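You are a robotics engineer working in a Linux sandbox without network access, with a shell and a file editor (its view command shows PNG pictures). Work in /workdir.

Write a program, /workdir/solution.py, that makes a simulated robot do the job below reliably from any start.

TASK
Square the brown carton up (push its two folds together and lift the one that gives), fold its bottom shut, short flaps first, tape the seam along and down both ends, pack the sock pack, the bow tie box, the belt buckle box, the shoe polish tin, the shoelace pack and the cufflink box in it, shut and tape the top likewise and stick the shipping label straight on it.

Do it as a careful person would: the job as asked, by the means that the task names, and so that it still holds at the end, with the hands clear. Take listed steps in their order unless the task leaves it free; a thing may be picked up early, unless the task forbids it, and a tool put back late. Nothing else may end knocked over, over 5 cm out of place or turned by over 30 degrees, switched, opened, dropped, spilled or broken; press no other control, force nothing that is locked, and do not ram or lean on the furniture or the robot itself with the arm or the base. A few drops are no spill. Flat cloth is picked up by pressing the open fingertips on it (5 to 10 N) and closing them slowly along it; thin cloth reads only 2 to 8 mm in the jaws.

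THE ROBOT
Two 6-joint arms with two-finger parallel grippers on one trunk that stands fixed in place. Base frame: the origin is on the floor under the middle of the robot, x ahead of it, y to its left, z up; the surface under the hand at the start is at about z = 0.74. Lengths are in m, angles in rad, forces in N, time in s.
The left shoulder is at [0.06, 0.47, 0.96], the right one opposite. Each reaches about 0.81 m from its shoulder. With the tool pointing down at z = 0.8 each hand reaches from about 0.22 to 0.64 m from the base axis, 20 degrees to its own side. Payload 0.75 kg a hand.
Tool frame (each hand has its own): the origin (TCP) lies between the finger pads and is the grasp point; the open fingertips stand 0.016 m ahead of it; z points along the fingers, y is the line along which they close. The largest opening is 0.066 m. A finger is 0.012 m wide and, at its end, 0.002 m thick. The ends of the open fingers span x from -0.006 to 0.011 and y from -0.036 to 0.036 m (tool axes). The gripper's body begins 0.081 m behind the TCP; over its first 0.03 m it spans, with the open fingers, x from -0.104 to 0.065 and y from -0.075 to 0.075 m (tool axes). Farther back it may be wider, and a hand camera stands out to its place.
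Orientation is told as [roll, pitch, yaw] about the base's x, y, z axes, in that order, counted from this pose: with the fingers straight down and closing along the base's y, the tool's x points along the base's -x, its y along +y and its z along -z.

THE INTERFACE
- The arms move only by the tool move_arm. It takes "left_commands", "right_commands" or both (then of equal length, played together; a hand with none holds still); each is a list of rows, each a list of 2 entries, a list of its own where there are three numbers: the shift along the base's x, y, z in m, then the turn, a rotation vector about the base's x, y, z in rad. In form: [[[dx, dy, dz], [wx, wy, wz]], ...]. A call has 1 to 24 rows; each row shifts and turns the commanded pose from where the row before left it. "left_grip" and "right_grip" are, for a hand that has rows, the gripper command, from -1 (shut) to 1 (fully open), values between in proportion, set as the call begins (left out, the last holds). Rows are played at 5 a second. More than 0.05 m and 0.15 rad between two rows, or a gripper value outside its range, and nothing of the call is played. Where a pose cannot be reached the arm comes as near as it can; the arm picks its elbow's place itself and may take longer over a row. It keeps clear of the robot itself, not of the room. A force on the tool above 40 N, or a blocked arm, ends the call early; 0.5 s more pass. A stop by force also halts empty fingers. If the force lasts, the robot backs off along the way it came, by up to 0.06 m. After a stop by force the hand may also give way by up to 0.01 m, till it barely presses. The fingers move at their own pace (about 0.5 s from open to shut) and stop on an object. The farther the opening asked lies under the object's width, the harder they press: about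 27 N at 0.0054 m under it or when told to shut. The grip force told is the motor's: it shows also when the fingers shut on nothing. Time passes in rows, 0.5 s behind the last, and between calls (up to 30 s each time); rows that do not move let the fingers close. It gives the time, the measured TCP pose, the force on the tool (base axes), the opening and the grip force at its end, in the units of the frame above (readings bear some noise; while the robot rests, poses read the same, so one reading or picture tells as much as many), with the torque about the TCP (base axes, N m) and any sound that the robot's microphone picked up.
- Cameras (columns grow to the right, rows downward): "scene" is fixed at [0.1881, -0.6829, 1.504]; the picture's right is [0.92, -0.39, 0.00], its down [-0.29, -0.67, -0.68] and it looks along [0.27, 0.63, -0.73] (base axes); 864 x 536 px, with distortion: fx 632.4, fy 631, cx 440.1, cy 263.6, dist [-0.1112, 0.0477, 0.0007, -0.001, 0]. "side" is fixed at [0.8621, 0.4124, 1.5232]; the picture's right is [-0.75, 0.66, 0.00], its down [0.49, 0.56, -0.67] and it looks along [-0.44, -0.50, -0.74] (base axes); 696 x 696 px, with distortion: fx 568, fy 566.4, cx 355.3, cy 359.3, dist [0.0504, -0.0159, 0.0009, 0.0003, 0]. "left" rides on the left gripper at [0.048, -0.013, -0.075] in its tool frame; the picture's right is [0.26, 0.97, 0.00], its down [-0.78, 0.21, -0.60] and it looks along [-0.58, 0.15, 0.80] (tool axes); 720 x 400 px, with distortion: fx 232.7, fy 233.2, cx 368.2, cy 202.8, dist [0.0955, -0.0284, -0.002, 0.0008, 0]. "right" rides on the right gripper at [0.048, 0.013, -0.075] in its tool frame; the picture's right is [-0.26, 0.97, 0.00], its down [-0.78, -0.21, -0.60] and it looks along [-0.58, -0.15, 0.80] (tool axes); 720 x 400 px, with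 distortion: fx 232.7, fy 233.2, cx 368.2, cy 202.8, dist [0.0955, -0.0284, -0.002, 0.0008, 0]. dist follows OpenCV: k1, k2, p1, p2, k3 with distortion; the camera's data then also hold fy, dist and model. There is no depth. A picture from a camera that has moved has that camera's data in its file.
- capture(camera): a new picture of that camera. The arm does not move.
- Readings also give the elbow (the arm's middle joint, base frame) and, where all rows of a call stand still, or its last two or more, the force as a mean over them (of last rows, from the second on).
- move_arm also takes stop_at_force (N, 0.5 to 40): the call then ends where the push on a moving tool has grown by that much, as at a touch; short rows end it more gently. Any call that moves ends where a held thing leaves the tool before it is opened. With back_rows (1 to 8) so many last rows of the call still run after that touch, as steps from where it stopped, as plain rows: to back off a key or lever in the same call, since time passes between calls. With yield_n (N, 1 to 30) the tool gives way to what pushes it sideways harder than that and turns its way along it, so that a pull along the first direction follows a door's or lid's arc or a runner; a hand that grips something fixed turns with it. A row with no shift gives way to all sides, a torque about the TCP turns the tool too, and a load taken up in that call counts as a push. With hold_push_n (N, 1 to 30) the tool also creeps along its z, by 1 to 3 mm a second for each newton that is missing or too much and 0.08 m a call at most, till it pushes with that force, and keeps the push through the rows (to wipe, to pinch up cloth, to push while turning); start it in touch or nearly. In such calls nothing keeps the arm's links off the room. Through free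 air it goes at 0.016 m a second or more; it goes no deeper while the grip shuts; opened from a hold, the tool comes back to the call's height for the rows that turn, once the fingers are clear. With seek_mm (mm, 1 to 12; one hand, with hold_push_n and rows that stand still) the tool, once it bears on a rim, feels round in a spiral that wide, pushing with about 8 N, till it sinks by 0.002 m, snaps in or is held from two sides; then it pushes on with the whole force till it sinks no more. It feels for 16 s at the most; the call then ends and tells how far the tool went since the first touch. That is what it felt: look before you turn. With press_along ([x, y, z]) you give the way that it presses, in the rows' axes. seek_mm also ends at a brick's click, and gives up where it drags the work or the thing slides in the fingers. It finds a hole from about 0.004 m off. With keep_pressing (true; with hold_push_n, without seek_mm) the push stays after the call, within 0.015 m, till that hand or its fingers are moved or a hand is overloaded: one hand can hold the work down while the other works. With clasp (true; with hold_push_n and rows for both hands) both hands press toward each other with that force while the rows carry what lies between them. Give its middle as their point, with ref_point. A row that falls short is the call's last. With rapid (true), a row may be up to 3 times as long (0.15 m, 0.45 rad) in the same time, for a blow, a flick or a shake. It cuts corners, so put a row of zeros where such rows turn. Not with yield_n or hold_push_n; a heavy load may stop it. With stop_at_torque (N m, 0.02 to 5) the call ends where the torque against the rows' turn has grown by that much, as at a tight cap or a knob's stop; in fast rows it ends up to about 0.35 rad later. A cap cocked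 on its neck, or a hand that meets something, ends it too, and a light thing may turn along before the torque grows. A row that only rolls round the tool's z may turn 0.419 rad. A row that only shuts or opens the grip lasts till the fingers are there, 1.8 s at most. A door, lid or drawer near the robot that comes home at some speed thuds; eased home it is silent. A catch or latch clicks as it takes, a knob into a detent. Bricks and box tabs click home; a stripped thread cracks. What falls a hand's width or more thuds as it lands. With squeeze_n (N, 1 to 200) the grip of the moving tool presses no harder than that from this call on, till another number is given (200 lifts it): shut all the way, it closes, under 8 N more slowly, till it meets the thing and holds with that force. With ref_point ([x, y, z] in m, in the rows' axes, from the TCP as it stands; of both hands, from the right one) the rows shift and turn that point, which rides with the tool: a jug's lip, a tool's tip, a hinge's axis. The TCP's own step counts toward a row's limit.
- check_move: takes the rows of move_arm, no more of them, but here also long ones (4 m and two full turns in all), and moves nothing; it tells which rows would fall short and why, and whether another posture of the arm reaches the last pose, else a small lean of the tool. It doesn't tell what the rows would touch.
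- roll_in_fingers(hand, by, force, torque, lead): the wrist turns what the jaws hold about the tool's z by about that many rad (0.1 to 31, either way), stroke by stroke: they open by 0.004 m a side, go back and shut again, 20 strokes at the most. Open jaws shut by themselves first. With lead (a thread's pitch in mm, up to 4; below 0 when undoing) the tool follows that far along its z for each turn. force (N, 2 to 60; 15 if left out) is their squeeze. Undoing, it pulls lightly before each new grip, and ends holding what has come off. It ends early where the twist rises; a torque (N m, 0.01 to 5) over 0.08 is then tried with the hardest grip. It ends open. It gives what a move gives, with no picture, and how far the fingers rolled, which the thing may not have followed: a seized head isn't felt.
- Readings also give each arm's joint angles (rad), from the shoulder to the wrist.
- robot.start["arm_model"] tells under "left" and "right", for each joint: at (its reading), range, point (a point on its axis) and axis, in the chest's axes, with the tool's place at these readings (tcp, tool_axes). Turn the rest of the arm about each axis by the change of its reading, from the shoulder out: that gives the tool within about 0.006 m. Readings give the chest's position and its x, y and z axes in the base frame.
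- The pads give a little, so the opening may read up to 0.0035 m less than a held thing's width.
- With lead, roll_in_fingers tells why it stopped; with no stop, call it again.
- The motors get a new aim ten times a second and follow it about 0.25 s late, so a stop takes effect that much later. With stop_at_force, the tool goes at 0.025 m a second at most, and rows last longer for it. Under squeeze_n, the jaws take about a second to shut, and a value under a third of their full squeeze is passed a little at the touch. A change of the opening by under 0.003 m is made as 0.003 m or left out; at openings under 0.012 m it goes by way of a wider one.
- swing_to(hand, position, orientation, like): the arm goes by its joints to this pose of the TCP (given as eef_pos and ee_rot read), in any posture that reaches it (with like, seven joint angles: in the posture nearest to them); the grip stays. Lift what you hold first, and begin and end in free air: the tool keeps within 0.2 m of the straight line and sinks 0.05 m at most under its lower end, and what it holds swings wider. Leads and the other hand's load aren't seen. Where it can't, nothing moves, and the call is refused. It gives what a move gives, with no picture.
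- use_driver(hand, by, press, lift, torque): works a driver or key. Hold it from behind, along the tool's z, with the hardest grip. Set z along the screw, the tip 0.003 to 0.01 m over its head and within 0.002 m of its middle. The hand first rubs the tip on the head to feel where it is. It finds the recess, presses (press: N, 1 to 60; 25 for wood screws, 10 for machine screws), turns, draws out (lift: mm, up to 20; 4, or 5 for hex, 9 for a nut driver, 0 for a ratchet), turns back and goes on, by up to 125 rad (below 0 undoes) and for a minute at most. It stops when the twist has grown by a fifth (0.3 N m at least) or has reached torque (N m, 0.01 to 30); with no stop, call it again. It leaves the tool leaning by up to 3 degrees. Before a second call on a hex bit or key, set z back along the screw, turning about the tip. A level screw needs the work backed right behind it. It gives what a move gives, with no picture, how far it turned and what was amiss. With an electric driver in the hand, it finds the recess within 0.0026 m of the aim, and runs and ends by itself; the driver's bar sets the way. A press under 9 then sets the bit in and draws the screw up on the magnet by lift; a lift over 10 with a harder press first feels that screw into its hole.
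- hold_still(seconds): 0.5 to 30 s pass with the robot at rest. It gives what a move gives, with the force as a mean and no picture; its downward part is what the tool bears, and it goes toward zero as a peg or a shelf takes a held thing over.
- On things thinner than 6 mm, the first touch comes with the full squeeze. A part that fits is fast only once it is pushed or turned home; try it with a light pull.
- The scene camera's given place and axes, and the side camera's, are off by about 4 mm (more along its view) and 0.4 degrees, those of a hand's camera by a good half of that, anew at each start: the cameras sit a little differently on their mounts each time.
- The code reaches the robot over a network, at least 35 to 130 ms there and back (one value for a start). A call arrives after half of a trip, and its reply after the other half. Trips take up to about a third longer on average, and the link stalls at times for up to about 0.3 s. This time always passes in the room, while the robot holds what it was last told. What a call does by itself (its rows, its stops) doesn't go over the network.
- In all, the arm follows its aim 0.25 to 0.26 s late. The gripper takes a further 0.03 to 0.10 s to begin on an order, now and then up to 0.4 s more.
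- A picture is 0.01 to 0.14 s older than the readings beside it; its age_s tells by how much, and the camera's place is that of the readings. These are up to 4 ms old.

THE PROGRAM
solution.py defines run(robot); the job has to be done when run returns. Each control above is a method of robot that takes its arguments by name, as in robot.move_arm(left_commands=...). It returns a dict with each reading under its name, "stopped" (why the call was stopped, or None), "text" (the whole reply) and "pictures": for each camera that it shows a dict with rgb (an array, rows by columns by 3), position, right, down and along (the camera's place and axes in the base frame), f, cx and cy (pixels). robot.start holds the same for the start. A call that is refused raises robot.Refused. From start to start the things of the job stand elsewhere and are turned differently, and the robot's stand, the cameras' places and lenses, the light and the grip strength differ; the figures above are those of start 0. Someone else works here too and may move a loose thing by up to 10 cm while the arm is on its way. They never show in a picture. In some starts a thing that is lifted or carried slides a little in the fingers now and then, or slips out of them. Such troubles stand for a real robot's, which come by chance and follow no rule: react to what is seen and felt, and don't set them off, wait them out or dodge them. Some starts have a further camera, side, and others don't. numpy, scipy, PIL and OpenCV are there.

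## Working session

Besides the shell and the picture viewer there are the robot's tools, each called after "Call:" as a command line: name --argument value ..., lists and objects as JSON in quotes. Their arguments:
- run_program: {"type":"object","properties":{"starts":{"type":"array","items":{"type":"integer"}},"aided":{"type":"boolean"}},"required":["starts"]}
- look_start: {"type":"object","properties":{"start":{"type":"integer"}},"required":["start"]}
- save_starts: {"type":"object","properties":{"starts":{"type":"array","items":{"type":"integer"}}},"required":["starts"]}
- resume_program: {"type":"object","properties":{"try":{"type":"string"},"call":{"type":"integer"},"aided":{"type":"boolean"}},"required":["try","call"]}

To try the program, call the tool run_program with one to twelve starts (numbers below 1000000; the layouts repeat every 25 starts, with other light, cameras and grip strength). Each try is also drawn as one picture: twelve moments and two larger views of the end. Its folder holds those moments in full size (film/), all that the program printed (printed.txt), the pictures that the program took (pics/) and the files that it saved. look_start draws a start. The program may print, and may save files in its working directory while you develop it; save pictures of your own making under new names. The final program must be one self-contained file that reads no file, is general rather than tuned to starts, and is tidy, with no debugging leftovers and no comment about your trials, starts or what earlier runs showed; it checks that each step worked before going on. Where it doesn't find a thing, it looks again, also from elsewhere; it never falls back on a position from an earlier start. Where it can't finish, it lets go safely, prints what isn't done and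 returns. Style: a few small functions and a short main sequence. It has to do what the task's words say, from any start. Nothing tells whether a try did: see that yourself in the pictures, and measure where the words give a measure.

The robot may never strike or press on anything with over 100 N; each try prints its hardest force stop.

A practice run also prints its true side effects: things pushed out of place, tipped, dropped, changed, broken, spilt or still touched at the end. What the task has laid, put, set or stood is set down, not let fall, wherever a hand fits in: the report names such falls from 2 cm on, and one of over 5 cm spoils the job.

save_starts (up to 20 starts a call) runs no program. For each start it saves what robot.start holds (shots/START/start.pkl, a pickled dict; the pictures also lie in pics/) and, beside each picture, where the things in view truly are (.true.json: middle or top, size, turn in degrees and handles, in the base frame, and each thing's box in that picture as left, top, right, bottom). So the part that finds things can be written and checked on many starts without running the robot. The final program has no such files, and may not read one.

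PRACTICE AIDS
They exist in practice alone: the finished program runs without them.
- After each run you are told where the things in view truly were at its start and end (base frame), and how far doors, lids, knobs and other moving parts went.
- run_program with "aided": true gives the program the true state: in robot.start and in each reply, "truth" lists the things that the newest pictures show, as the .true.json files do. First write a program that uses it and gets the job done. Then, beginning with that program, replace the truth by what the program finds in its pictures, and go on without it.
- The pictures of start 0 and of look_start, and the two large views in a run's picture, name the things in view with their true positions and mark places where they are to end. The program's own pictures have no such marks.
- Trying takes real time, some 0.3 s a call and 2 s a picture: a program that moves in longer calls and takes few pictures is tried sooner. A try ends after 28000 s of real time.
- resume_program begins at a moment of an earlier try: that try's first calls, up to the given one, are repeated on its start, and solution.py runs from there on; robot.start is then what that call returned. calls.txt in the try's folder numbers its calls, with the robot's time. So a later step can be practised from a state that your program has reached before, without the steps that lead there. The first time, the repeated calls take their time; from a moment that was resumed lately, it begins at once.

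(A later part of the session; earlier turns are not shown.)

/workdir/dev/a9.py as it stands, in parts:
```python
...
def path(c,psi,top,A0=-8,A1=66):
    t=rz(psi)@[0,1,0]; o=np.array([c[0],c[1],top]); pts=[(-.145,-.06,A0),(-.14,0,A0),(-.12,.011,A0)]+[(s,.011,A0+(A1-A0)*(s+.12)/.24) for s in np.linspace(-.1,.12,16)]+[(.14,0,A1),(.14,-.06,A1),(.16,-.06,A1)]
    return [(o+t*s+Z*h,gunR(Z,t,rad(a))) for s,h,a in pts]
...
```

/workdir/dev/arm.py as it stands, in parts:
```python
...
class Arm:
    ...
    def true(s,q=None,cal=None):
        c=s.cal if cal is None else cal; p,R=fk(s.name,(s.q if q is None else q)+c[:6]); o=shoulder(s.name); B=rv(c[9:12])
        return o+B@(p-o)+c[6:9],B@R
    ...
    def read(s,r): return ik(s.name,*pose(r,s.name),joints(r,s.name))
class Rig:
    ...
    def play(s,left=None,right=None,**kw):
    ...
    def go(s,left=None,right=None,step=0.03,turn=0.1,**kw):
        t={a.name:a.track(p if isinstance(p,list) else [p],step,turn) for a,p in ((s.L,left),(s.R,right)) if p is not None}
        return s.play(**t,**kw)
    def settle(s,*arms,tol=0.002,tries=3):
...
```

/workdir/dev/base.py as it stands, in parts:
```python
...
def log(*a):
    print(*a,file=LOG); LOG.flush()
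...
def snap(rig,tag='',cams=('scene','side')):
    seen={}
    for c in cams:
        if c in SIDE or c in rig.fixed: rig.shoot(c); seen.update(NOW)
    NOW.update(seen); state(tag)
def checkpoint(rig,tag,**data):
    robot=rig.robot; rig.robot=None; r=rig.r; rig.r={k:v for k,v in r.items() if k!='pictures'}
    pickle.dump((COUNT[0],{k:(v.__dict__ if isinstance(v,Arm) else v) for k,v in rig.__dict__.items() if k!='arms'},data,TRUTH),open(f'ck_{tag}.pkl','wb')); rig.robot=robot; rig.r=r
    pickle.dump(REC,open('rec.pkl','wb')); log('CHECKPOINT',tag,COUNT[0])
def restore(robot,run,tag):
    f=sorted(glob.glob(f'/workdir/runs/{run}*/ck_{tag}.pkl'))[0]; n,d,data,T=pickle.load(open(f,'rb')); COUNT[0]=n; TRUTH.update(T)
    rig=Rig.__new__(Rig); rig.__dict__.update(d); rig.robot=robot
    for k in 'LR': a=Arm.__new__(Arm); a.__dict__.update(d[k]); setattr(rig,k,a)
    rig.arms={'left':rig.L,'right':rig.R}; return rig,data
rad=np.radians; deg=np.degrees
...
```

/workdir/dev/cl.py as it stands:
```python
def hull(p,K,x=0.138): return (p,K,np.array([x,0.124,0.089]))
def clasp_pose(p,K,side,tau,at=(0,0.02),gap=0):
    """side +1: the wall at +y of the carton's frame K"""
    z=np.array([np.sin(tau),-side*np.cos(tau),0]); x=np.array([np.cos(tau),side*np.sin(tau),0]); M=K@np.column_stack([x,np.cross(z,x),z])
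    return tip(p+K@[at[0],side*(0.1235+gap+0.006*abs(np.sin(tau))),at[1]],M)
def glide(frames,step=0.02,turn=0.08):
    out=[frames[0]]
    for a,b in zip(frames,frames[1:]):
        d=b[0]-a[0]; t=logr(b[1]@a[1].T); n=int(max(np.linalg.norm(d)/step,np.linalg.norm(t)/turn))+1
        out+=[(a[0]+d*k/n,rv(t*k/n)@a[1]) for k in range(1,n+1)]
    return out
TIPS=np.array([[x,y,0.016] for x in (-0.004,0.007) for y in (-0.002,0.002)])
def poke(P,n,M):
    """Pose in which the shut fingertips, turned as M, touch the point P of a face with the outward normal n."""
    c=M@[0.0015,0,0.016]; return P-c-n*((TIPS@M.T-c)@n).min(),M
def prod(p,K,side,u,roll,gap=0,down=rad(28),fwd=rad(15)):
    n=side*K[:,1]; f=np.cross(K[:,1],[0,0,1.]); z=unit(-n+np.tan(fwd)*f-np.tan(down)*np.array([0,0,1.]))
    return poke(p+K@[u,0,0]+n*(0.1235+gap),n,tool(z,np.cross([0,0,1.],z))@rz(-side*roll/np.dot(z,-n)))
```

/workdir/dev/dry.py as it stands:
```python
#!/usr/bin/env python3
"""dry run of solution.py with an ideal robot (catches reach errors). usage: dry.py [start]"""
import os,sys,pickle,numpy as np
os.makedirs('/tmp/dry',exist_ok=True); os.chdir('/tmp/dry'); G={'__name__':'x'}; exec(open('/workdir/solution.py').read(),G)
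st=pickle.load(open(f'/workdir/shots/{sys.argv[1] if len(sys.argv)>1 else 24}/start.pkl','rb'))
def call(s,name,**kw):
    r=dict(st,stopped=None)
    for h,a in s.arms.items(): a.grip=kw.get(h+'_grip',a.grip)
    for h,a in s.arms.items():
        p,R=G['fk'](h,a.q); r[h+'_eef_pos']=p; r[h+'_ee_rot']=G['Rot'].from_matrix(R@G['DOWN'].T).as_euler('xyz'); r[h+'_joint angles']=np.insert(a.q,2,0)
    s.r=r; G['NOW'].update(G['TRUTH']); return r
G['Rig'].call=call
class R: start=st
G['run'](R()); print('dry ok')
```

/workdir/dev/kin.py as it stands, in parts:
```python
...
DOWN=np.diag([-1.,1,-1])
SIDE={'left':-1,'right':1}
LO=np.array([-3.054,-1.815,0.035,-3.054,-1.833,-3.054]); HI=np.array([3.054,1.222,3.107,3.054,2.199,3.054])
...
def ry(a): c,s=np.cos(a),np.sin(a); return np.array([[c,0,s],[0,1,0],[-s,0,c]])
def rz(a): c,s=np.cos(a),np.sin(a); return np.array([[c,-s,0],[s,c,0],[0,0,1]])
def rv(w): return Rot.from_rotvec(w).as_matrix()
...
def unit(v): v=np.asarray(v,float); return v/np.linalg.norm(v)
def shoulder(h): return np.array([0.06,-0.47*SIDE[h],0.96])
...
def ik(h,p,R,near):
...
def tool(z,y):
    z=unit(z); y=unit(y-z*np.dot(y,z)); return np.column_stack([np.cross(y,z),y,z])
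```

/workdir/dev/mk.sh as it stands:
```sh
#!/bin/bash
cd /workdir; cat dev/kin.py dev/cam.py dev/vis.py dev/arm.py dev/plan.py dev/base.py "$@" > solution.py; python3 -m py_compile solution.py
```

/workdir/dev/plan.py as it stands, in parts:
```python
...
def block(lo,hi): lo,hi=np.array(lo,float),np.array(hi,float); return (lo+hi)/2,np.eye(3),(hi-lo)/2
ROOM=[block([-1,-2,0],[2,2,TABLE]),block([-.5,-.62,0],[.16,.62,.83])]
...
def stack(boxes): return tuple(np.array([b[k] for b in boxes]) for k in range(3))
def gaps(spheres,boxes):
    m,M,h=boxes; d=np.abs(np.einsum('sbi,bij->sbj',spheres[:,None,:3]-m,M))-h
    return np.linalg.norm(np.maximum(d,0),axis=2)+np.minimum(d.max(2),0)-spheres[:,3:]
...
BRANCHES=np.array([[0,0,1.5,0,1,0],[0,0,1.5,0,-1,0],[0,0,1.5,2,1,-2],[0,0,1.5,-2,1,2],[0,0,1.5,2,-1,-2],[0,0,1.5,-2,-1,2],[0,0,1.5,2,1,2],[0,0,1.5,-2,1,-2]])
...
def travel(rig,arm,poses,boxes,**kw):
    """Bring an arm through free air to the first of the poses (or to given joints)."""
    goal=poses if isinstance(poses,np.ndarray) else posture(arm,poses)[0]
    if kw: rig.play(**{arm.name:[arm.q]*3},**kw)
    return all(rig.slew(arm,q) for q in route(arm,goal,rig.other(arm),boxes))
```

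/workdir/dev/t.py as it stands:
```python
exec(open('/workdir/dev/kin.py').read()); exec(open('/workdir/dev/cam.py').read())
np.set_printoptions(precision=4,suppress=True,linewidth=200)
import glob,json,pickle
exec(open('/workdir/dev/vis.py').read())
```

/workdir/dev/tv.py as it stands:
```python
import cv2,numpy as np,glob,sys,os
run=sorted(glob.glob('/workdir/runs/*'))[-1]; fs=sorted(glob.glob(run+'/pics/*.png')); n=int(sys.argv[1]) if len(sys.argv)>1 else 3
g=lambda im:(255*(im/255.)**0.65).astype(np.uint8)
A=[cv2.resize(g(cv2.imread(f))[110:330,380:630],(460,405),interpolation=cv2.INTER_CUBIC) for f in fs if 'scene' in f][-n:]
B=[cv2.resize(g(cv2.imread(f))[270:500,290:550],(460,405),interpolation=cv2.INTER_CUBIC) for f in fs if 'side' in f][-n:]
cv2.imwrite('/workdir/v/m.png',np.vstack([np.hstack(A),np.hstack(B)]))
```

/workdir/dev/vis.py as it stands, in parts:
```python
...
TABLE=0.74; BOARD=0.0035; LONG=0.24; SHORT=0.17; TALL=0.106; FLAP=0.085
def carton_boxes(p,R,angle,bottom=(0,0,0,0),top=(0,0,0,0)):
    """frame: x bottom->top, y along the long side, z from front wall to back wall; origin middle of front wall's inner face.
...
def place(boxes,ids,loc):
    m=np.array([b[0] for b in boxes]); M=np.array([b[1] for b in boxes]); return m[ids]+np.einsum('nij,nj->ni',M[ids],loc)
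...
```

```bash
cd /workdir; cat > dev/o.py <<'E'
# offline pose study helpers
exec(open('/workdir/dev/t.py').read()); exec(open('/workdir/dev/arm.py').read()); exec(open('/workdir/dev/plan.py').read()); rad=np.radians; deg=np.degrees
exec(open('/workdir/dev/cl.py').read()); X,Y,Z=np.eye(3)
def boxpts(x,y,z,s=0.012):
    g=[np.linspace(a,b,max(2,int((b-a)/s)+1)) for a,b in (x,y,z)]; P=np.stack(np.meshgrid(*g,indexing='ij'),-1).reshape(-1,3)
    on=sum(((P[:,k]==g[k][0])|(P[:,k]==g[k][-1])).astype(int) for k in range(3)); return P[on>=2]
def fingers(w):
    out=[]
    for z in np.linspace(.016,-.075,14):
        f=min((.016-z)/.059,1); x0,x1=-.005-.022*f,.008+.019*f; t=.002+.027*f
        out+=[[x,s*(w/2+y),z] for x in (x0,(x0+x1)/2,x1) for y in (0,t) for s in(1,-1)]
    return np.array(out)
BODYP=np.vstack([boxpts((-.022,.025),(-.075,.075),(-.097,-.075)),boxpts((-.03,.03),(-.05,.05),(-.135,-.097)),boxpts((-.104,-.07),(-.022,.022),(-.11,-.088)),boxpts((-.118,-.065),(-.022,.022),(-.14,-.11)),boxpts((-.065,-.03),(-.015,.015),(-.135,-.11)),boxpts((.03,.066),(-.026,.026),(-.1,-.07)),[[.037*np.cos(a),.037*np.sin(a),z] for a in np.arange(0,6.28,.6) for z in(-.15,-.17,-.19,-.21)]])
def pts(P,L): return np.column_stack([P[0]+L@P[1].T,np.zeros(len(L))])
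def standing(c,psi,rim,long=0,short=0):
    R=rz(psi)@ry(np.pi/2); return carton_boxes(np.array([c[0],c[1],rim-TALL/2])-R@[0,0,SHORT/2],R,np.pi/2,rad([long,short,long,short]))
def reach(h,poses,show=False):
    best=(-9,None,'')
    for near in BRANCHES:
        q=near*1.; Q=[]
        for p,R in poses:
            q=ik(h,p,R,q)
            if q is None: return (-1-max(np.linalg.norm(p-R[:,2]*WRIST-shoulder(h)) for p,R in poses),None,'far')
            Q.append(q)
        Q=np.array(Q); ms=[(Q-LO).min(),(HI-Q).min(),np.abs(Q[:,4]).min()-0.15,Q[:,2].min()-0.6,(.9-np.abs(np.diff(Q,axis=0)).max()) if len(Q)>1 else 9]; m=min(ms)
        if m>best[0]: best=(m,Q,'lhsej'[np.argmin(ms)])
    return best
def search(f,x0,sig,n=1500,seed=0):
    rng=np.random.default_rng(seed); x=np.array(x0,float); b=f(x)
    for k in range(n):
        y=x+rng.normal(size=len(x))*sig*rng.choice([1,.3,.1])*(rng.random(len(x))<.5); s=f(y)
        if s>=b: x,b=y,s
    return x,b
E
cat > dev/a10.py <<'E'
exec(open('/workdir/dev/o.py').read()); exec(open('/workdir/dev/a9.py').read().split("if __name__")[0].split('\n',1)[1])
GT=ry(-rad(36))@DOWN@rz(np.pi); GR=np.array([-.188,.034,0])
print(' '*14,'     '.join(map(str,range(45,76,5))))
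for A1 in (60,66):
  for top in(.853,.934):
    for c in [(.40,-.09),(.385,-.07),(.37,-.07),(.40,-.06)]:
        print(A1,top,c,' '.join('%6.2f%s'%reach('right',[(p+G@GR,G@GT) for p,G in path(c,rad(psi),top,A1=A1)])[::2] for psi in range(45,76,5)))
E
python3 dev/a10.py
```

```text
               45     50     55     60     65     70     75
60 0.853 (0.4, -0.09)   0.18s   0.17s   0.15s   0.12s   0.08s   0.03s  -0.02s
60 0.853 (0.385, -0.07)   0.17h   0.17s   0.16s   0.14s   0.10s   0.07s   0.03s
60 0.853 (0.37, -0.07)   0.16h   0.17s   0.16s   0.14s   0.12s   0.07s   0.03s
60 0.853 (0.4, -0.06)   0.09e   0.19s   0.17s   0.15s   0.11s   0.07s   0.02s
60 0.934 (0.4, -0.09)   0.33e   0.43s   0.41s   0.37s   0.34s   0.19e  -0.11e
60 0.934 (0.385, -0.07)   0.10e   0.43e   0.42s   0.40s   0.36s   0.26e   0.01e
60 0.934 (0.37, -0.07)   0.07e   0.41e   0.42s   0.40s   0.37s   0.33s   0.18e
60 0.934 (0.4, -0.06)  -0.03e   0.36e   0.43s   0.40s   0.31e   0.08e  -1.61far
66 0.853 (0.4, -0.09)   0.16h   0.16s   0.14s   0.11s   0.07s   0.03s  -0.20j
66 0.853 (0.385, -0.07)   0.00e   0.17s   0.16s   0.14s   0.10s   0.05s   0.00s
66 0.853 (0.37, -0.07)  -0.04e   0.18s   0.16s   0.13s   0.10s   0.06s   0.02s
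66 0.853 (0.4, -0.06)  -0.16e   0.18h   0.17s   0.14s   0.11s   0.06s   0.00s
66 0.934 (0.4, -0.09)   0.23e   0.43s   0.40s   0.37s   0.33s   0.19e  -0.11e
66 0.934 (0.385, -0.07)  -0.07e   0.34h   0.42s   0.39s   0.35s   0.26e   0.01e
66 0.934 (0.37, -0.07)  -0.12e   0.32e   0.42s   0.40s   0.36s   0.32s   0.18e
66 0.934 (0.4, -0.06)  -0.30e   0.28e   0.43s   0.40s   0.31e   0.08e  -1.61far
```

```bash
cd /workdir; cat > dev/a11.py <<'E'
exec(open('/workdir/dev/o.py').read())
c=np.array([.385,-.07]); psi=rad(55); K=rz(psi); F0=fingers(0); F1=F0[F0[:,2]<0]
def P(rim,s,f,v0,a,g,b0,b1,b2):
    m=-s*Y; fr=rad(f); u=np.cos(fr)*Z+np.sin(fr)*m; n=np.sin(fr)*Z-np.cos(fr)*m; r=np.interp(f,[0,90,130],[.066,.055,.045])
    M=tool(-Z+a*X+m*np.interp(f,[0,90,156],[b0,b1,b2]),rz(g)@Y); p,M=poke(np.array([v0,s*.1217,-.004])+r*u+.00175*n,n,M)
    return np.array([*c,rim])+K@p,K@M
FS=[-25,0,30,60,90,120,140,156]
B={(rim,f):standing(c,psi,rim,-18,f) for rim in(.932,.85) for f in FS}; S={k:stack(v) for k,v in B.items()}
def ev(h,s,v0,x,show=False):
    out=[]
    for rim in (.932,.85):
        ps=[P(rim,s,f,v0,*x) for f in FS]; r=reach(h,ps); cl=min(gaps(pts(p,BODYP),S[rim,f]).min() for p,f in zip(ps,FS)); fi=min(gaps(pts(p,F1),S[rim,f]).min() for p,f in zip(ps,FS))
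        ins=min((s*((p[0]+BODYP@p[1].T-[*c,0])@K[:,1])).min() for p in ps)
        out.append(min(r[0]/10,cl,0.03+fi*8,ins+.005))
        if show: print(h,rim,'reach %.2f%s clear %.3f fing %.4f mid %.3f'%(r[0],r[2],cl,fi,ins), None if r[1] is None else np.round(r[1][[0,4,-1]],1).tolist())
    return min(out)
for v0 in (0,):
  for h,s in(('left',1),('right',-1)):
    for g in (0,45,90,135,180,225,270,315):
        x,b=search(lambda x:ev(h,s,v0,x),[.1,rad(g),.6,.3,-.1],np.array([.2,.2,.2,.2,.1]),150); print(v0,h,g,np.round(x,2),'g',int(deg(x[1])),'%.3f'%b)
        if b>0.012: ev(h,s,v0,x,True)
E
time python3 dev/a11.py
```

```text
0 left 0 [ 0.14 -0.    0.75  0.55  0.01] g 0 0.018
left 0.932 reach 0.27e clear 0.018 fing -0.0014 mid 0.025 [[1.4, 0.2, 1.7, -0.6, 1.0, 2.6], [1.2, 0.5, 1.3, -0.5, 1.0, 2.3], [1.2, 0.8, 0.9, -0.1, 1.6, 2.1]]
left 0.85 reach 0.28h clear 0.018 fing -0.0014 mid 0.025 [[1.4, 0.3, 1.8, -0.8, 0.8, 2.8], [1.2, 0.6, 1.4, -0.5, 0.8, 2.4], [1.2, 0.9, 1.0, -0.1, 1.3, 2.1]]
0 left 45 [0.14 0.03 0.42 0.26 0.01] g 1 0.018
left 0.932 reach 0.27e clear 0.018 fing -0.0013 mid 0.016 [[1.3, 0.3, 1.4, -0.4, 1.2, 2.4], [1.2, 0.7, 0.9, -0.3, 1.4, 2.2], [1.2, 0.8, 0.9, -0.1, 1.6, 2.1]]
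left 0.85 reach 0.36h clear 0.018 fing -0.0013 mid 0.016 [[1.3, 0.4, 1.6, -0.4, 1.0, 2.5], [1.2, 0.8, 1.1, -0.3, 1.2, 2.2], [1.2, 0.9, 1.0, -0.1, 1.3, 2.2]]
0 left 90 [ 0.    1.57  0.76  0.75 -0.01] g 90 0.024
left 0.932 reach 0.36e clear 0.024 fing 0.0007 mid 0.032 [[1.3, 0.1, 1.7, -0.6, 0.8, -2.1], [1.2, 0.4, 1.5, -0.5, 0.7, -2.2], [1.1, 0.7, 1.0, 0.0, 1.5, -2.6]]
left 0.85 reach 0.40s clear 0.024 fing 0.0007 mid 0.032 [[1.3, 0.3, 1.9, -0.8, 0.6, -1.9], [1.2, 0.5, 1.6, -0.7, 0.5, -2.0], [1.1, 0.8, 1.1, 0.0, 1.2, -2.6]]
0 left 135 [-0.02  2.34  0.26  0.31  0.  ] g 134 0.030
left 0.932 reach 0.39e clear 0.031 fing -0.0001 mid 0.026 [[1.2, 0.3, 1.4, -0.1, 1.2, -1.7], [1.1, 0.6, 1.1, -0.1, 1.2, -1.8], [1.1, 0.7, 1.0, 0.0, 1.4, -1.9]]
left 0.85 reach 0.42h clear 0.031 fing -0.0001 mid 0.026 [[1.2, 0.4, 1.6, -0.2, 1.0, -1.7], [1.1, 0.7, 1.3, -0.2, 0.9, -1.8], [1.1, 0.8, 1.1, 0.0, 1.2, -1.9]]
0 left 180 [-0.14  3.1   0.63  0.58  0.12] g 177 0.018
left 0.932 reach 0.60s clear 0.018 fing -0.0015 mid 0.035 [[1.3, 0.1, 1.7, -0.3, 0.8, -0.8], [1.1, 0.4, 1.5, -0.2, 0.8, -0.9], [1.1, 0.6, 1.2, 0.1, 1.1, -1.2]]
left 0.85 reach 0.39s clear 0.018 fing -0.0015 mid 0.035 [[1.3, 0.2, 1.9, -0.4, 0.5, -0.6], [1.1, 0.5, 1.6, -0.3, 0.5, -0.9], [1.1, 0.7, 1.3, 0.1, 0.9, -1.2]]
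0 left 225 [-0.14  3.08  1.19  0.8   0.13] g 176 0.018
left 0.932 reach 0.41s clear 0.018 fing -0.0013 mid 0.036 [[1.4, 0.1, 1.9, -1.0, 0.6, -0.2], [1.2, 0.4, 1.6, -0.5, 0.6, -0.7], [1.1, 0.6, 1.3, 0.1, 1.1, -1.2]]
left 0.85 reach 0.23s clear 0.018 fing -0.0013 mid 0.036 [[1.4, 0.2, 2.1, -1.4, 0.5, 0.3], [1.2, 0.5, 1.7, -0.7, 0.4, -0.5], [1.1, 0.7, 1.4, 0.1, 0.9, -1.2]]
0 left 270 [-0.1   3.83  0.69  0.46  0.09] g 219 0.021
left 0.932 reach 0.56e clear 0.022 fing -0.0010 mid 0.016 [[1.3, 0.1, 1.7, -0.4, 0.8, 0.1], [1.1, 0.5, 1.3, -0.2, 0.9, -0.3], [1.1, 0.6, 1.2, 0.1, 1.2, -0.4]]
left 0.85 reach 0.40s clear 0.022 fing -0.0010 mid 0.016 [[1.3, 0.2, 1.9, -0.6, 0.6, 0.3], [1.1, 0.6, 1.4, -0.2, 0.7, -0.2], [1.1, 0.7, 1.3, 0.1, 1.0, -0.4]]
0 left 315 [0.07 5.53 0.17 0.75 0.22] g 316 0.025
left 0.932 reach 0.46e clear 0.025 fing -0.0005 mid 0.028 [[1.2, 0.4, 1.2, -0.2, 1.4, 1.4], [1.2, 0.4, 1.5, -0.6, 0.8, 1.6], [1.2, 0.6, 1.2, -0.2, 1.2, 1.4]]
left 0.85 reach 0.47s clear 0.025 fing -0.0005 mid 0.028 [[1.2, 0.4, 1.4, -0.2, 1.2, 1.5], [1.2, 0.6, 1.6, -0.7, 0.6, 1.8], [1.2, 0.7, 1.3, -0.2, 1.0, 1.5]]
0 right 0 [ 0.15 -0.14 -0.08  0.52  0.49] g -8 0.020
right 0.932 reach 0.33e clear 0.020 fing -0.0012 mid 0.026 [[0.6, 0.6, 0.9, -0.0, 1.5, -0.2], [0.6, 0.7, 1.1, 0.5, 1.5, -0.3], [0.5, 0.7, 1.1, 0.5, 1.4, -0.4]]
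right 0.85 reach 0.39h clear 0.020 fing -0.0012 mid 0.026 [[0.6, 0.6, 1.2, -0.0, 1.2, -0.2], [0.6, 0.7, 1.2, 0.5, 1.3, -0.4], [0.5, 0.8, 1.1, 0.5, 1.3, -0.5]]
0 right 45 [ 0.15 -0.01 -0.11  0.91  0.28] g 0 0.018
right 0.932 reach 0.32e clear 0.018 fing -0.0015 mid 0.039 [[0.6, 0.6, 0.9, -0.1, 1.5, -0.3], [0.5, 0.8, 0.9, 0.7, 1.7, -0.5], [0.6, 0.7, 1.1, 0.3, 1.3, -0.5]]
right 0.85 reach 0.35h clear 0.018 fing -0.0015 mid 0.039 [[0.6, 0.6, 1.2, -0.1, 1.2, -0.3], [0.5, 0.9, 1.0, 0.7, 1.5, -0.7], [0.6, 0.8, 1.2, 0.3, 1.1, -0.5]]
0 right 90 [0.19 0.62 0.22 0.51 0.28] g 35 0.017
right 0.932 reach 0.18e clear 0.017 fing -0.0017 mid 0.038 [[0.5, 0.7, 0.8, 0.3, 1.6, -1.1], [0.6, 0.6, 1.1, 0.5, 1.4, -1.1], [0.6, 0.6, 1.2, 0.3, 1.3, -1.1]]
right 0.85 reach 0.44e clear 0.017 fing -0.0017 mid 0.038 [[0.5, 0.7, 1.0, 0.3, 1.4, -1.1], [0.6, 0.7, 1.2, 0.5, 1.3, -1.3], [0.6, 0.7, 1.3, 0.4, 1.1, -1.2]]
0 right 135 [0.27 2.27 0.54 0.5  0.25] g 130 0.000
0 right 180 [0.2  3.67 0.25 1.05 0.22] g 210 0.019
right 0.932 reach 0.19e clear 0.019 fing -0.0013 mid 0.042 [[0.5, 0.7, 0.8, 0.3, 1.6, 2.1], [0.5, 0.8, 1.0, 0.8, 1.7, 1.9], [0.6, 0.6, 1.3, 0.3, 1.2, 2.1]]
right 0.85 reach 0.35h clear 0.019 fing -0.0013 mid 0.042 [[0.5, 0.7, 1.0, 0.3, 1.4, 2.1], [0.5, 0.9, 1.1, 0.8, 1.5, 1.8], [0.6, 0.7, 1.3, 0.3, 1.0, 2.1]]
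0 right 225 [0.17 3.68 0.04 0.59 0.24] g 211 0.021
right 0.932 reach 0.29e clear 0.022 fing -0.0011 mid 0.036 [[0.6, 0.6, 0.9, 0.1, 1.5, 2.2], [0.5, 0.7, 1.1, 0.5, 1.5, 2.0], [0.6, 0.6, 1.2, 0.3, 1.3, 2.1]]
right 0.85 reach 0.48h clear 0.022 fing -0.0011 mid 0.036 [[0.6, 0.6, 1.1, 0.1, 1.3, 2.2], [0.5, 0.7, 1.2, 0.6, 1.3, 1.9], [0.6, 0.7, 1.3, 0.3, 1.1, 2.1]]
0 right 270 [ 0.09  4.7  -0.01  0.16  0.27] g 269 0.015
right 0.932 reach 0.16e clear 0.015 fing -0.0011 mid 0.016 [[0.6, 0.7, 0.8, 0.0, 1.6, 1.2], [0.7, 0.6, 1.1, 0.2, 1.4, 1.3], [0.6, 0.7, 1.1, 0.3, 1.4, 1.2]]
right 0.85 reach 0.43e clear 0.015 fing -0.0011 mid 0.016 [[0.6, 0.7, 1.0, 0.0, 1.3, 1.2], [0.7, 0.7, 1.2, 0.2, 1.2, 1.3], [0.6, 0.8, 1.2, 0.3, 1.2, 1.1]]
0 right 315 [0.21 5.38 0.18 0.84 0.19] g 308 0.019
right 0.932 reach 0.24e clear 0.019 fing -0.0014 mid 0.047 [[0.5, 0.6, 0.8, 0.2, 1.6, 0.5], [0.5, 0.7, 1.0, 0.7, 1.6, 0.5], [0.6, 0.6, 1.3, 0.3, 1.2, 0.5]]
right 0.85 reach 0.41h clear 0.019 fing -0.0014 mid 0.047 [[0.5, 0.7, 1.1, 0.3, 1.3, 0.4], [0.5, 0.8, 1.1, 0.7, 1.4, 0.4], [0.6, 0.7, 1.4, 0.3, 1.0, 0.4]]
real	0m44.700s
user	0m44.286s
sys	0m0.070s
```

```bash
cd /workdir; cat > dev/a11.py <<'E'
exec(open('/workdir/dev/o.py').read())
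c=np.array([.385,-.07]); psi=rad(55); K=rz(psi); F0=fingers(0); F1=F0[F0[:,2]<0.01]
def P(rim,s,f,g,a0,a1,a2,b0,b1,b2):
    m=-s*Y; fr=rad(f); u=np.cos(fr)*Z+np.sin(fr)*m; n=np.sin(fr)*Z-np.cos(fr)*m; r=np.interp(f,[0,90,130],[.066,.055,.045]); I=lambda *v:np.interp(f,[0,90,156],v)
    M=tool(-Z+I(a0,a1,a2)*X+m*I(b0,b1,b2),rz(g)@Y); H=np.array([0,s*.1217,-.004]); p,M=poke(H+r*u+.00175*n,n,M)
    d=p+F1@M.T-H; k=(d@u>0)&(d@u<.085); pen=(d@n)[k].min()-.00175
    return (np.array([*c,rim])+K@p,K@M),pen
FS=[-25,0,30,60,90,120,140,156]
B={(rim,f):standing(c,psi,rim,-18,f) for rim in(.932,.85) for f in FS}; S={k:stack(v) for k,v in B.items()}
def ev(h,s,x,show=False):
    out=[]
    for rim in (.932,.85):
        ps,pen=zip(*[P(rim,s,f,*x) for f in FS]); r=reach(h,ps); cl=min(gaps(pts(p,BODYP),S[rim,f]).min() for p,f in zip(ps,FS)); fi=min(pen[3:])
        ins=min((s*((p[0]+BODYP@p[1].T-[*c,0])@K[:,1])).min() for p in ps)
        out.append(min(r[0]/12,cl,0.035+fi*8,ins+.005))
        if show: print('  ',h,rim,'reach %.2f%s clear %.3f fing %.4f mid %.3f'%(r[0],r[2],cl,fi,ins),np.round(pen[:3],3))
    return min(out)-0.002*np.abs(x[1:]).sum()
for h,s,gs in(('left',1,(90,135,315)),('right',-1,(-90,-45,-135))):
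    for g in gs:
        x,b=search(lambda x:ev(h,s,[rad(g),*x]),[.1,.1,0,.4,.3,0],np.array([.2,.2,.1,.2,.2,.1]),250); print(h,g,np.round(x,2),'%.3f'%b); ev(h,s,[rad(g),*x],True)
E
time python3 dev/a11.py
```

```text
left 90 [-0.02  0.02 -0.    0.21  0.2   0.  ] 0.024
   left 0.932 reach 0.31e clear 0.024 fing -0.0005 mid 0.020 [-0.012 -0.003  0.002]
   left 0.85 reach 0.40l clear 0.024 fing -0.0005 mid 0.020 [-0.012 -0.003  0.002]
left 135 [ 0.03 -0.   -0.07  0.27  0.28 -0.09] 0.021
   left 0.932 reach 0.27e clear 0.024 fing -0.0014 mid 0.018 [-0.016 -0.005  0.002]
   left 0.85 reach 0.36h clear 0.024 fing -0.0014 mid 0.018 [-0.016 -0.005  0.002]
left 315 [-0.04 -0.02 -0.    0.06  0.34  0.  ] 0.001
   left 0.932 reach 0.33e clear 0.011 fing -0.0040 mid -0.003 [-0.026 -0.008  0.001]
   left 0.85 reach 0.40h clear 0.011 fing -0.0040 mid -0.003 [-0.026 -0.008  0.001]
right -90 [0.26 0.01 0.   0.02 0.22 0.01] 0.023
   right 0.932 reach 0.35e clear 0.024 fing -0.0005 mid 0.022 [-0.02  -0.007  0.001]
   right 0.85 reach 0.45h clear 0.024 fing -0.0005 mid 0.022 [-0.02  -0.007  0.001]
right -45 [ 0.15  0.01  0.   -0.04  0.3  -0.09] 0.022
   right 0.932 reach 0.29e clear 0.028 fing -0.0015 mid 0.018 [-0.027 -0.009  0.   ]
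   right 0.85 reach 0.46h clear 0.028 fing -0.0015 mid 0.018 [-0.027 -0.009  0.   ]
right -135 [ 0.18  0.01 -0.    0.05  0.32 -0.09] 0.022
   right 0.932 reach 0.31e clear 0.029 fing -0.0014 mid 0.018 [-0.025 -0.008  0.001]
   right 0.85 reach 0.46h clear 0.029 fing -0.0014 mid 0.018 [-0.025 -0.008  0.001]
real	0m22.910s
user	0m22.711s
sys	0m0.081s
```

```bash
cd /workdir; cat > dev/a12.py <<'E'
exec(open('/workdir/dev/o.py').read())
from scipy.spatial import cKDTree
c=np.array([.385,-.07]); psi=rad(55); K=rz(psi); F0=fingers(0); ALL=np.vstack([F0,BODYP])
def P(rim,s,f,side,g,a,b):
    m=-s*X; fr=rad(f); u=np.cos(fr)*Z+np.sin(fr)*m; n=(np.sin(fr)*Z-np.cos(fr)*m)*side; r=np.interp(f,[0,90],[.062,.048])
    M=tool(-Z+a*X+b*Y,rz(g)@Y); p,M=poke(np.array([s*.0868,0,0])+r*u+.00175*n,n,M)
    return np.array([*c,rim])+K@p,K@M
def ev(FS,side,x,show=False):
    out=[]
    for rim in (.932,.85):
        PL=[P(rim,1,f,side,*x[:3]) for f in FS]; PR=[P(rim,-1,f,side,*x[3:]) for f in FS]; rl=reach('left',PL); rr=reach('right',PR)
        cl=min(gaps(pts(p,BODYP),stack(standing(c,psi,rim,f,0 if side<0 else 90))).min() for ps in (PL,PR) for p,f in zip(ps,FS))
        ap=min(cKDTree(a[0]+ALL@a[1].T).query(b[0]+ALL@b[1].T)[0].min() for a,b in ((PL[0],PR[0]),(PL[-1],PR[-1])))
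        out.append(min(rl[0]/12,rr[0]/12,cl,ap*.6))
        if show: print('  ',rim,'reach %.2f%s %.2f%s clear %.3f apart %.3f'%(rl[0],rl[2],rr[0],rr[2],cl,ap))
    return min(out)-0.002*np.abs(x[[1,2,4,5]]).sum()
for name,FS,side,x0s in(('spread',[10,0,-20,-45],-1,[[180,0,-.6,-90,0,.3],[90,.2,-.6,-45,0,.3],[270,.2,-.6,-90,.2,.3]]),('long',[-35,0,45,90],1,[[180,-.3,-.6,0,.6,0],[270,-.3,-.6,0,.6,0]])):
    for x0 in x0s:
        x0=np.array(x0,float); x0[[0,3]]=rad(x0[[0,3]]); x,b=search(lambda x:ev(FS,side,x),x0,np.array([.2]*6),150); print(name,np.round(x,2),deg(x[[0,3]]).round(),'%.3f'%b); ev(FS,side,x,True)
E
time python3 dev/a12.py
```

```text
spread [ 2.91 -1.07 -0.43 -1.65  0.1  -0.  ] [167. -94.] 0.038
   0.932 reach 0.50e 0.77j clear 0.042 apart 0.084
   0.85 reach 0.53h 0.78j clear 0.042 apart 0.084
spread [ 1.65 -0.06 -0.63 -0.77  0.12  0.49] [ 95. -44.] 0.019
   0.932 reach 0.26l 0.73h clear 0.022 apart 0.037
   0.85 reach 0.31l 0.78j clear 0.022 apart 0.037
spread [ 4.75 -0.43 -0.41 -1.56  0.26  0.15] [272. -89.] 0.031
   0.932 reach 0.42e 0.78j clear 0.034 apart 0.061
   0.85 reach 0.61h 0.69s clear 0.034 apart 0.061
long [ 2.88 -0.76 -0.41 -0.24  0.53  0.34] [165. -14.] 0.035
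   0.932 reach 0.48e 0.68s clear 0.039 apart 0.066
   0.85 reach 0.49h 0.48s clear 0.039 apart 0.066
long [ 4.6  -0.87 -0.4  -0.52  0.48  0.24] [264. -30.] 0.034
   0.932 reach 0.46e 0.67s clear 0.038 apart 0.065
   0.85 reach 0.47h 0.45s clear 0.038 apart 0.065
real	0m16.615s
user	0m16.687s
sys	0m0.067s
```

```bash
cd /workdir; cat > dev/box.py <<'E'
X,Y,Z=np.eye(3); rad=np.radians
BENCH=np.array([0.385,-0.07,rad(55)])
TIPS=np.array([[x,y,0.016] for x in (-0.004,0.007) for y in (-0.002,0.002)])
def up(P,z): return P[0]+Z*z,P[1]
def poke(P,n,M):
    """Pose in which the shut fingertips, turned as M, touch the point P of a face with the outward normal n."""
    c=M@[0.0015,0,0.016]; return P-c-n*((TIPS@M.T-c)@n).min(),M
def attitude(spin,across,along):
    """Hand pointing down, spun by some degrees and slanted by two slopes."""
    return tool([across,along,-1],rz(rad(spin))@Y)
class Carton:
    """The standing carton. Its frame lies in the middle of the upper rim: x across the seam, y along it."""
    def __init__(s,place,legs):
        s.place=np.array(place,float); s.legs=legs; s.long=s.short=0; s.rim=TABLE+TALL+(FLAP+0.001 if legs else BOARD)
    def at(s,p,M=np.eye(3)):
        K=rz(s.place[2]); return np.array([*s.place[:2],s.rim])+K@p,K@M
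    def boxes(s,place=None,corner=np.pi/2):
        x=s.place if place is None else place; R=rz(x[2])@ry(np.pi/2); middle=np.array([*x[:2],s.rim-TALL/2])
        return carton_boxes(middle-R@[0,-np.cos(corner),np.sin(corner)]*SHORT/2,R,corner,rad([s.long,s.short]*2),[0 if s.legs else np.pi/2]*4)
    def flap(s,out,angle,M,face=1):
        """Fingertip pose on the flap of the wall that faces `out`, and the way to push it."""
        f=rad(angle); n=face*(np.sin(f)*Z+np.cos(f)*out); hinge=out*[SHORT+BOARD,LONG+BOARD,0]/2-Z*0.004*abs(out[1])
        spot=hinge+np.interp(angle,[0,90,130],[0.064,0.052,0.045])*(np.cos(f)*Z-np.sin(f)*out)+n*BOARD/2
        return s.at(*poke(spot,n,M)),-rz(s.place[2])@n
def raised(arm,P,height):
    """A pose above P, leant towards the shoulder if the arm needs that."""
    axis=unit(np.cross(P[0]-shoulder(arm.name),Z))
    for lean in np.arange(0,0.7,0.1):
        Q=P[0]+Z*height,rv(axis*lean)@P[1]
        if np.linalg.norm(Q[0]-Q[1][:,2]*WRIST-shoulder(arm.name))<0.58: break
    return Q
def flap_hand(box,kind,hand,angle):
    """Pose and push of one hand while both bend a pair of flaps."""
    s=-SIDE[hand]
    if kind=='spread': return box.flap(s*X,angle,attitude(-90,-0.45,-0.45) if s>0 else attitude(-90,0.25,0.2),-1)
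    if kind=='long': return box.flap(s*X,angle,attitude(170,-0.7,-0.42) if s>0 else attitude(-10,0.55,0.3))
    part=lambda *v:np.interp(angle,[0,90,156],v)
    return box.flap(s*Y,angle,attitude(90,0,-part(0.45,0.25,0)) if s>0 else attitude(-90,part(0.45,0.1,0),part(0.3,0.25,0)))
def bend(rig,box,kind,angles,force):
    way={h:[flap_hand(box,kind,h,a) for a in angles] for h in SIDE}
    for h,a in rig.arms.items(): a.push=force*way[h][-1][1]
    return rig.go(**{h:[w[0] for w in way[h]] for h in SIDE},step=0.01)
def reach_flaps(rig,box,kind,first,last):
    for h,a in rig.arms.items():
        way=[flap_hand(box,kind,h,f)[0] for f in np.linspace(first,last,12)]
        travel(rig,a,[raised(a,way[0],0.05)]+way,box.boxes(),**{h+'_grip':-1})
    bend(rig,box,kind,[first],0); rig.settle(rig.L,rig.R)
def lift_hands(rig,height):
    rig.go(**{h:raised(a,a.true(),height) for h,a in rig.arms.items()})
def spread_flaps(rig,box):
    reach_flaps(rig,box,'spread',25,-45); bend(rig,box,'spread',[10,-5,-20],2); bend(rig,box,'spread',[-35,-45],3); rig.call('hold_still',seconds=3)
    bend(rig,box,'spread',[-20,0,15],0); lift_hands(rig,0.05); box.long=-22
def fold_short(rig,box):
    reach_flaps(rig,box,'short',box.short-35,156); bend(rig,box,'short',range(box.short-20,21,10),2); bend(rig,box,'short',range(30,91,15),3)
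    bend(rig,box,'short',[105,120,135],4); bend(rig,box,'short',[145,156],4); snap(rig,'deep'); rig.call('hold_still',seconds=6)
    bend(rig,box,'short',range(150,59,-15),0); lift_hands(rig,0.07); box.short=90
def fold_long(rig,box):
    reach_flaps(rig,box,'long',box.long-25,90)
    for angles,force in ((range(box.long-10,21,10),3),([30,45],4),([60,75],5),([85,90],7)): bend(rig,box,'long',angles,force)
    snap(rig,'long'); rig.call('hold_still',seconds=6); bend(rig,box,'long',[90,75,60,45],0); lift_hands(rig,0.05); box.long=53
def flap_pinch(box,spin,lean,lift=0):
    """Right hand's pose that pinches the nearer long flap from above."""
    return box.at(np.array([-(SHORT+BOARD)/2,0,0.055+lift]),attitude(spin,0,lean))
def shift_carton(rig,box):
    """Carry the open carton by its nearer flap to the place where both hands can work on it."""
    R=rig.R; start=box.place.copy(); way=[]
    for part,lift in [(0,0.06),(0,0)]+[(k/6,0.012) for k in range(7)]+[(1,0),(1,0.06)]:
        box.place=start+(BENCH-start)*part; way.append(flap_pinch(box,-90,0,lift))
    box.place=start; travel(rig,R,way,box.boxes(),right_grip=0); rig.go(right=way[1],step=0.015); rig.settle(R)
    rig.play(right=[R.q]*4,right_grip=-1); rig.go(right=way[2:-1],step=0.012); rig.settle(R)
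    rig.play(right=[R.q]*4,right_grip=0); rig.go(right=way[-1]); box.place=BENCH.copy()
E
cat >> dev/base.py <<'E'
def true_place(rig,box,tag=''):
    """dev: carton place from the truth"""
    snap(rig,tag); c=NOW['brown carton']; g=lambda n:np.array(NOW['brown carton '+n]['centre'])
    w=NOW.get('brown carton inside'); m=np.array(w['top'][:2]); psi=rad((c['yaw']+90+60)%180-60)
    if 'brown carton back wall' in NOW: m=(g('back wall')+c['centre'])[:2]/2
    log('  ## place',np.round(m,3),round(deg(psi),1),'was',np.round(box.place[:2],3),round(deg(box.place[2]),1)); box.place=np.array([*m,psi])
E
cat > dev/f1.py <<'E'
def run(robot):
    rig,d=restore(robot,'033','stand'); ROOM[0]=block([-1,-2,0],[2,2,.82]); box=Carton([.396,-.081,0],True)
    shift_carton(rig,box); true_place(rig,box,'shifted')
    spread_flaps(rig,box); true_place(rig,box,'spread'); fold_short(rig,box); true_place(rig,box,'short')
    fold_long(rig,box); true_place(rig,box,'open'); checkpoint(rig,'open',box=box.__dict__)
E
sed -i "s/s.r=r; G\['NOW'\].update/s.r=r; G['true_place']=lambda *a:0; G['NOW'].update/" dev/dry.py; sed -i "s/^class R: start=st/G['true_place']=lambda *a:0\nclass R: start=st/" dev/dry.py
dev/mk.sh dev/box.py dev/f1.py && python3 dev/dry.py
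```

```text
dry ok
```

Call:
resume_program --try "033_start24" --call 97 --aided true

```text
start 24: the program ran to its end; ended at 273 s after 70 calls; force stops 0; side effects: none; picture: runs/047_start24/film.png
truly, at the start (base frame, m): brown carton middle [0.43, -0.035, 0.742], turned -90.0 degrees; sock pack middle [0.289, 0.184, 0.759], turned 62.0 degrees; brown carton inside top [0.383, -0.035, 0.828], turned -90.0 degrees; bow tie box middle [0.507, 0.162, 0.753], turned 92.0 degrees; belt buckle box middle [0.39, 0.277, 0.752], turned -87.0 degrees; shoe polish tin middle [0.467, 0.264, 0.751], turned 97.0 degrees; shoelace pack middle [0.601, 0.116, 0.75], turned -1.0 degrees; cufflink box middle [0.305, 0.275, 0.755], turned -95.0 degrees; shipping label middle [0.59, 0.225, 0.815], turned -90.0 degrees; small sail middle [0.355, 0.381, 0.779], turned -90.0 degrees; small sail middle [0.355, 0.436, 0.779], turned -90.0 degrees; topmast middle [0.49, 0.355, 0.783], turned -70.0 degrees; brown carton front bottom flap middle [0.334, -0.035, 0.742], turned to 0.0 degrees (shut 90.0, open 0.0); brown carton back bottom flap middle [0.334, -0.205, 0.752], turned to 0.0 degrees (shut 90.0, open 0.0); brown carton left bottom flap middle [0.338, 0.0, 0.749], turned to 0.0 degrees (shut 90.0, open 0.0); brown carton back wall middle [0.43, -0.205, 0.752], turned to 178.0 degrees (shut 90.0, open 0.0)
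truly, at the end (base frame, m): brown carton middle [0.321, -0.119, 0.879], turned -44.0 degrees; sock pack middle [0.289, 0.184, 0.759], turned 62.0 degrees; brown carton inside top [0.382, -0.058, 0.926], turned -44.0 degrees; bow tie box middle [0.507, 0.163, 0.753], turned 92.0 degrees; belt buckle box middle [0.39, 0.277, 0.752], turned -87.0 degrees; shoe polish tin middle [0.467, 0.264, 0.751], turned 97.0 degrees; shoelace pack middle [0.603, 0.117, 0.75], turned -2.0 degrees; cufflink box middle [0.305, 0.275, 0.755], turned -95.0 degrees; shipping label middle [0.59, 0.225, 0.815], turned -90.0 degrees; brown carton back bottom flap middle [0.416, -0.017, 0.958], turned to 52.6 degrees (shut 90.0, open 0.0); brown carton front bottom flap middle [0.345, -0.095, 0.958], turned to 52.7 degrees (shut 90.0, open 0.0); brown carton left bottom flap middle [0.325, 0.0, 0.929], turned to 89.1 degrees (shut 90.0, open 0.0); brown carton right bottom flap middle [0.436, -0.112, 0.925], turned to 93.9 degrees (shut 90.0, open 0.0); brown carton back wall middle [0.44, 0.008, 0.879], turned to 88.4 degrees (shut 90.0, open 0.0); brown carton left wall middle [0.294, 0.03, 0.879], turned to 91.6 degrees (shut 90.0, open 0.0); brown carton right wall middle [0.468, -0.141, 0.879], turned to 91.6 degrees (shut 90.0, open 0.0)
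truly, parts that move: brown carton front bottom flap turns from 90 (shut) to 0 (open) degrees: 0 at the start, -41.9 to 90.4 on the way, 52.7 at the end; brown carton back bottom flap turns from 90 (shut) to 0 (open) degrees: 0 at the start, -47.2 to 90.4 on the way, 52.6 at the end; brown carton left bottom flap turns from 90 (shut) to 0 (open) degrees: 0 at the start, 0 to 148.6 on the way, 89.1 at the end; brown carton back wall turns from 90 (shut) to 0 (open) degrees: 178 at the start, 79.6 to 178 on the way, 88.4 at the end; brown carton right bottom flap turns from 90 (shut) to 0 (open) degrees: 0 at the start, 0 to 156.3 on the way, 93.9 at the end; brown carton right wall turns from 90 (shut) to 0 (open) degrees: 88.7 at the start, 88 to 99.5 on the way, 91.6 at the end; brown carton left wall turns from 90 (shut) to 0 (open) degrees: 88.7 at the start, 88 to 100.4 on the way, 91.6 at the end; brown carton front top flap turns from 90 (shut) to 0 (open) degrees: 0.4 at the start, 0.4 to 0.5 on the way, 0.5 at the end
```

```bash
cd /workdir; dev/lg '##|!!|CHECK'; sed -n 1,60p runs/047*/log.txt | grep -v '##' | cut -c1-150 | sed 's/  */ /g' | head -24; python3 dev/tv.py 8; python3 - <<'E'
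import cv2,glob,numpy as np
fs=sorted(glob.glob('/workdir/runs/047*/pics/*scene.png')); print(len(fs))
g=lambda im:(255*(im/255.)**0.65).astype(np.uint8)
A=[cv2.resize(g(cv2.imread(f))[40:400,290:690],(400,360)) for f in fs]
cv2.imwrite('/workdir/v/m.png',np.vstack([np.hstack(A[:3]),np.hstack(A[3:6])]))
E
```

```text
 ## 111 shifted ([0.335,-0.14,0.879],-35.0,90) inside [0.385,-0.069,0.926] | wall 88.1 88.1 | bot 0.1 -0 0 0 | top . . . . | gun None
 ## place [ 0.387 -0.07 ] 55.0 was [ 0.385 -0.07 ] 55.0
 ## 126 spread ([0.325,-0.124,0.879],-45.0,90) inside [0.386,-0.062,0.926] | wall 93.8 93.8 | bot -21.1 -0 -24.5 0 | top . . . . | gun None
 ## place [ 0.382 -0.058] 45.0 was [ 0.387 -0.07 ] 55.0
 ## 141 deep ([0.321,-0.118,0.879],-45.0,90) inside [0.382,-0.056,0.926] | wall 91.4 91.4 | bot . 148.5 . 156 | top . 0 . 0 | gun None
 ## 146 short ([0.32,-0.118,0.879],-45.0,90) inside [0.381,-0.057,0.926] | wall 91 91 | bot -21 89.2 -24.4 94 | top . 0 . . | gun None
 ## place [ 0.38 -0.055] 45.0 was [ 0.382 -0.058] 45.0
 ## 162 long ([0.32,-0.12,0.879],-44.0,90) inside [0.381,-0.059,0.926] | wall 91 91 | bot 90.4 91.8 90.4 94 | top . . -1.3 . | gun None
 ## 167 open ([0.321,-0.119,0.879],-44.0,90) inside [0.382,-0.058,0.926] | wall 91.6 91.6 | bot 52.7 89.1 52.6 93.9 | top . . . . | gun None
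 ## place [ 0.38 -0.055] 46.0 was [ 0.38 -0.055] 45.0
CHECKPOINT open 167
98 r at [ 0.485 -0.141 1.072] err [-2 1 0] rot [6 6 5] F [1.3, 1.4, -3.7] w 0.0325 q [ 0.55 0.5 0.87 0.32 1.54 -1. ]
99 r at [ 0.38 -0.105 1.062] err [37 -1 -4] rot [ 51 17 893] F [8.1, 8.4, 3.7] w 0.0325 q [0.85 0.4 1.02 0. 1.62 1.4 ]
100 r at [ 0.34 -0.102 1.066] err [-4 1 -1] rot [-2 7 6] F [7.4, 8.9, 3.0] w 0.0325 q [ 0.98 0.35 1.08 -0.13 1.66 2.39]
101 r at [ 0.304 -0.08 1.044] err [-5 1 -3] rot [-4 12 6] F [-0.4, -1.7, 1.9] w 0.0325 q [ 1.03 0.38 1.1 -0.05 1.67 2.59]
102 r at [ 0.303 -0.08 0.985] err [-6 1 -2] rot [-1 16 -2] F [0.4, 1.0, 3.1] w 0.0325 q [ 1.03 0.38 1.29 -0.04 1.47 2.6 ]
103 r at [ 0.311 -0.082 0.985] err [ 2 -1 -2] rot [ 0 -4 7] F [-3.8, -4.6, -1.6] w 0.0325 q [ 1.02 0.38 1.29 -0.06 1.46 2.58]
104 r at [ 0.31 -0.082 0.987] err [ 0 -1 0] rot [-5 -1 -1] F [-4.3, -8.5, -3.7] w 0.0325 q [ 1.02 0.38 1.29 -0.06 1.47 2.59]
105 r at [ 0.309 -0.081 0.987] err [0 0 0] rot [-4 -1 -2] F [-3.6, -8.3, 0.3] w 0.0024 q [ 1.03 0.38 1.29 -0.06 1.48 2.59]
106 r at [ 0.336 -0.141 0.99 ] err [1 0 3] rot [-5 0 -6] F [-0.2, 0.8, 3.1] w 0.0024 q [ 0.9 0.26 1.45 -0.06 1.42 1.51]
107 r at [ 0.336 -0.141 0.987] err [0 0 0] rot [ 0 -5 -2] F [6.3, 8.7, 2.8] w 0.0024 q [ 0.9 0.26 1.47 -0.06 1.41 1.51]
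108 r at [ 0.335 -0.141 0.987] err [0 0 0] rot [4 0 2] F [4.9, 6.2, 0.3] w 0.0334 q [ 0.9 0.26 1.47 -0.05 1.41 1.5 ]
109 r at [ 0.334 -0.141 1.048] err [-1 0 1] rot [11 -3 11] F [-0.6, 1.2, -5.4] w 0.0334 q [ 0.9 0.24 1.3 -0.05 1.59 1.49]
110 capture scene
111 capture side
112 l at [0.345 0.503 1.07 ] err [-4 2 -1] rot [ 4 -12 -1] F [-0.7, 0.7, 0.1] w 0.0 q [-0.11 -0.37 1.92 -0. 1.38 -0.01]
113 l at [ 0.417 -0.019 1.054] err [-3 -3 5] rot [-15 -2 0] F [-12.6, 12.7, -6.6] w 0.0 q [0.83 0.6 0.8 0.32 1.28 0.1 ]
114 r at [ 0.335 -0.142 1.052] err [ 0 -1 5] rot [11 -5 9] F [-1.6, -1.7, -4.2] w 0.0 q [ 0.9 0.24 1.29 -0.05 1.6 1.49]
115 r at [ 0.354 -0.124 1.052] err [-2 0 2] rot [ 7 -7 -1] F [7.4, 8.4, 3.0] w 0.0 q [0.79 0.18 1.4 0.18 1.35 1.4 ]
116 l at [ 0.416 -0.019 1.009] err [-3 -4 9] rot [-19 -10 -4] F [9.5, -11.3, 5.3] w 0.0 q [0.83 0.58 1. 0.35 1.11 0.03]
116 r at [ 0.355 -0.123 1. ] err [0 1 0] rot [ 3 -1 -4] F [0.6, 1.0, 5.1] w 0.0 q [0.79 0.2 1.54 0.19 1.2 1.36]
117 l at [ 0.418 -0.016 1.007] err [-1 -1 8] rot [-14 -6 -3] F [-2.4, -0.2, 9.3] w 0.0 q [0.83 0.58 1. 0.35 1.12 0.03]
118 l at [ 0.419 -0.016 1.003] err [-1 0 3] rot [-9 -4 1] F [0.7, -2.5, 11.5] w 0.0 q [0.83 0.58 1.01 0.34 1.11 0.03]
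119 l at [ 0.42 -0.016 1. ] err [ 0 -1 0] rot [2 6 6] F [-3.6, 2.9, 7.3] w 0.0 q [0.83 0.59 0.99 0.34 1.13 0.04]
120 l at [0.438 0.016 0.992] err [ -9 -7 -16] rot [ 20 28 -16] F [8.7, -16.8, 1.8] w 0.0 q [ 0.75 0.58 1.04 0.38 1.16 -0.06]
6Traceback (most recent call last):
  File "/workdir/dev/tv.py", line 6, in <module>
    cv2.imwrite('/workdir/v/m.png',np.vstack([np.hstack(A),np.hstack(B)]))
                                   ~~~~~~~~~^^^^^^^^^^^^^^^^^^^^^^^^^^^^^
    return _nx.concatenate(arrs, 0, dtype=dtype, casting=casting)
           ~~~~~~~~~~~~~~~^^^^^^^^^^^^^^^^^^^^^^^^^^^^^^^^^^^^^^^
ValueError: all the input array dimensions except for the concatenation axis must match exactly, but along dimension 1, the array at index 0 has size 2760 and the array at index 1 has size 3220
```

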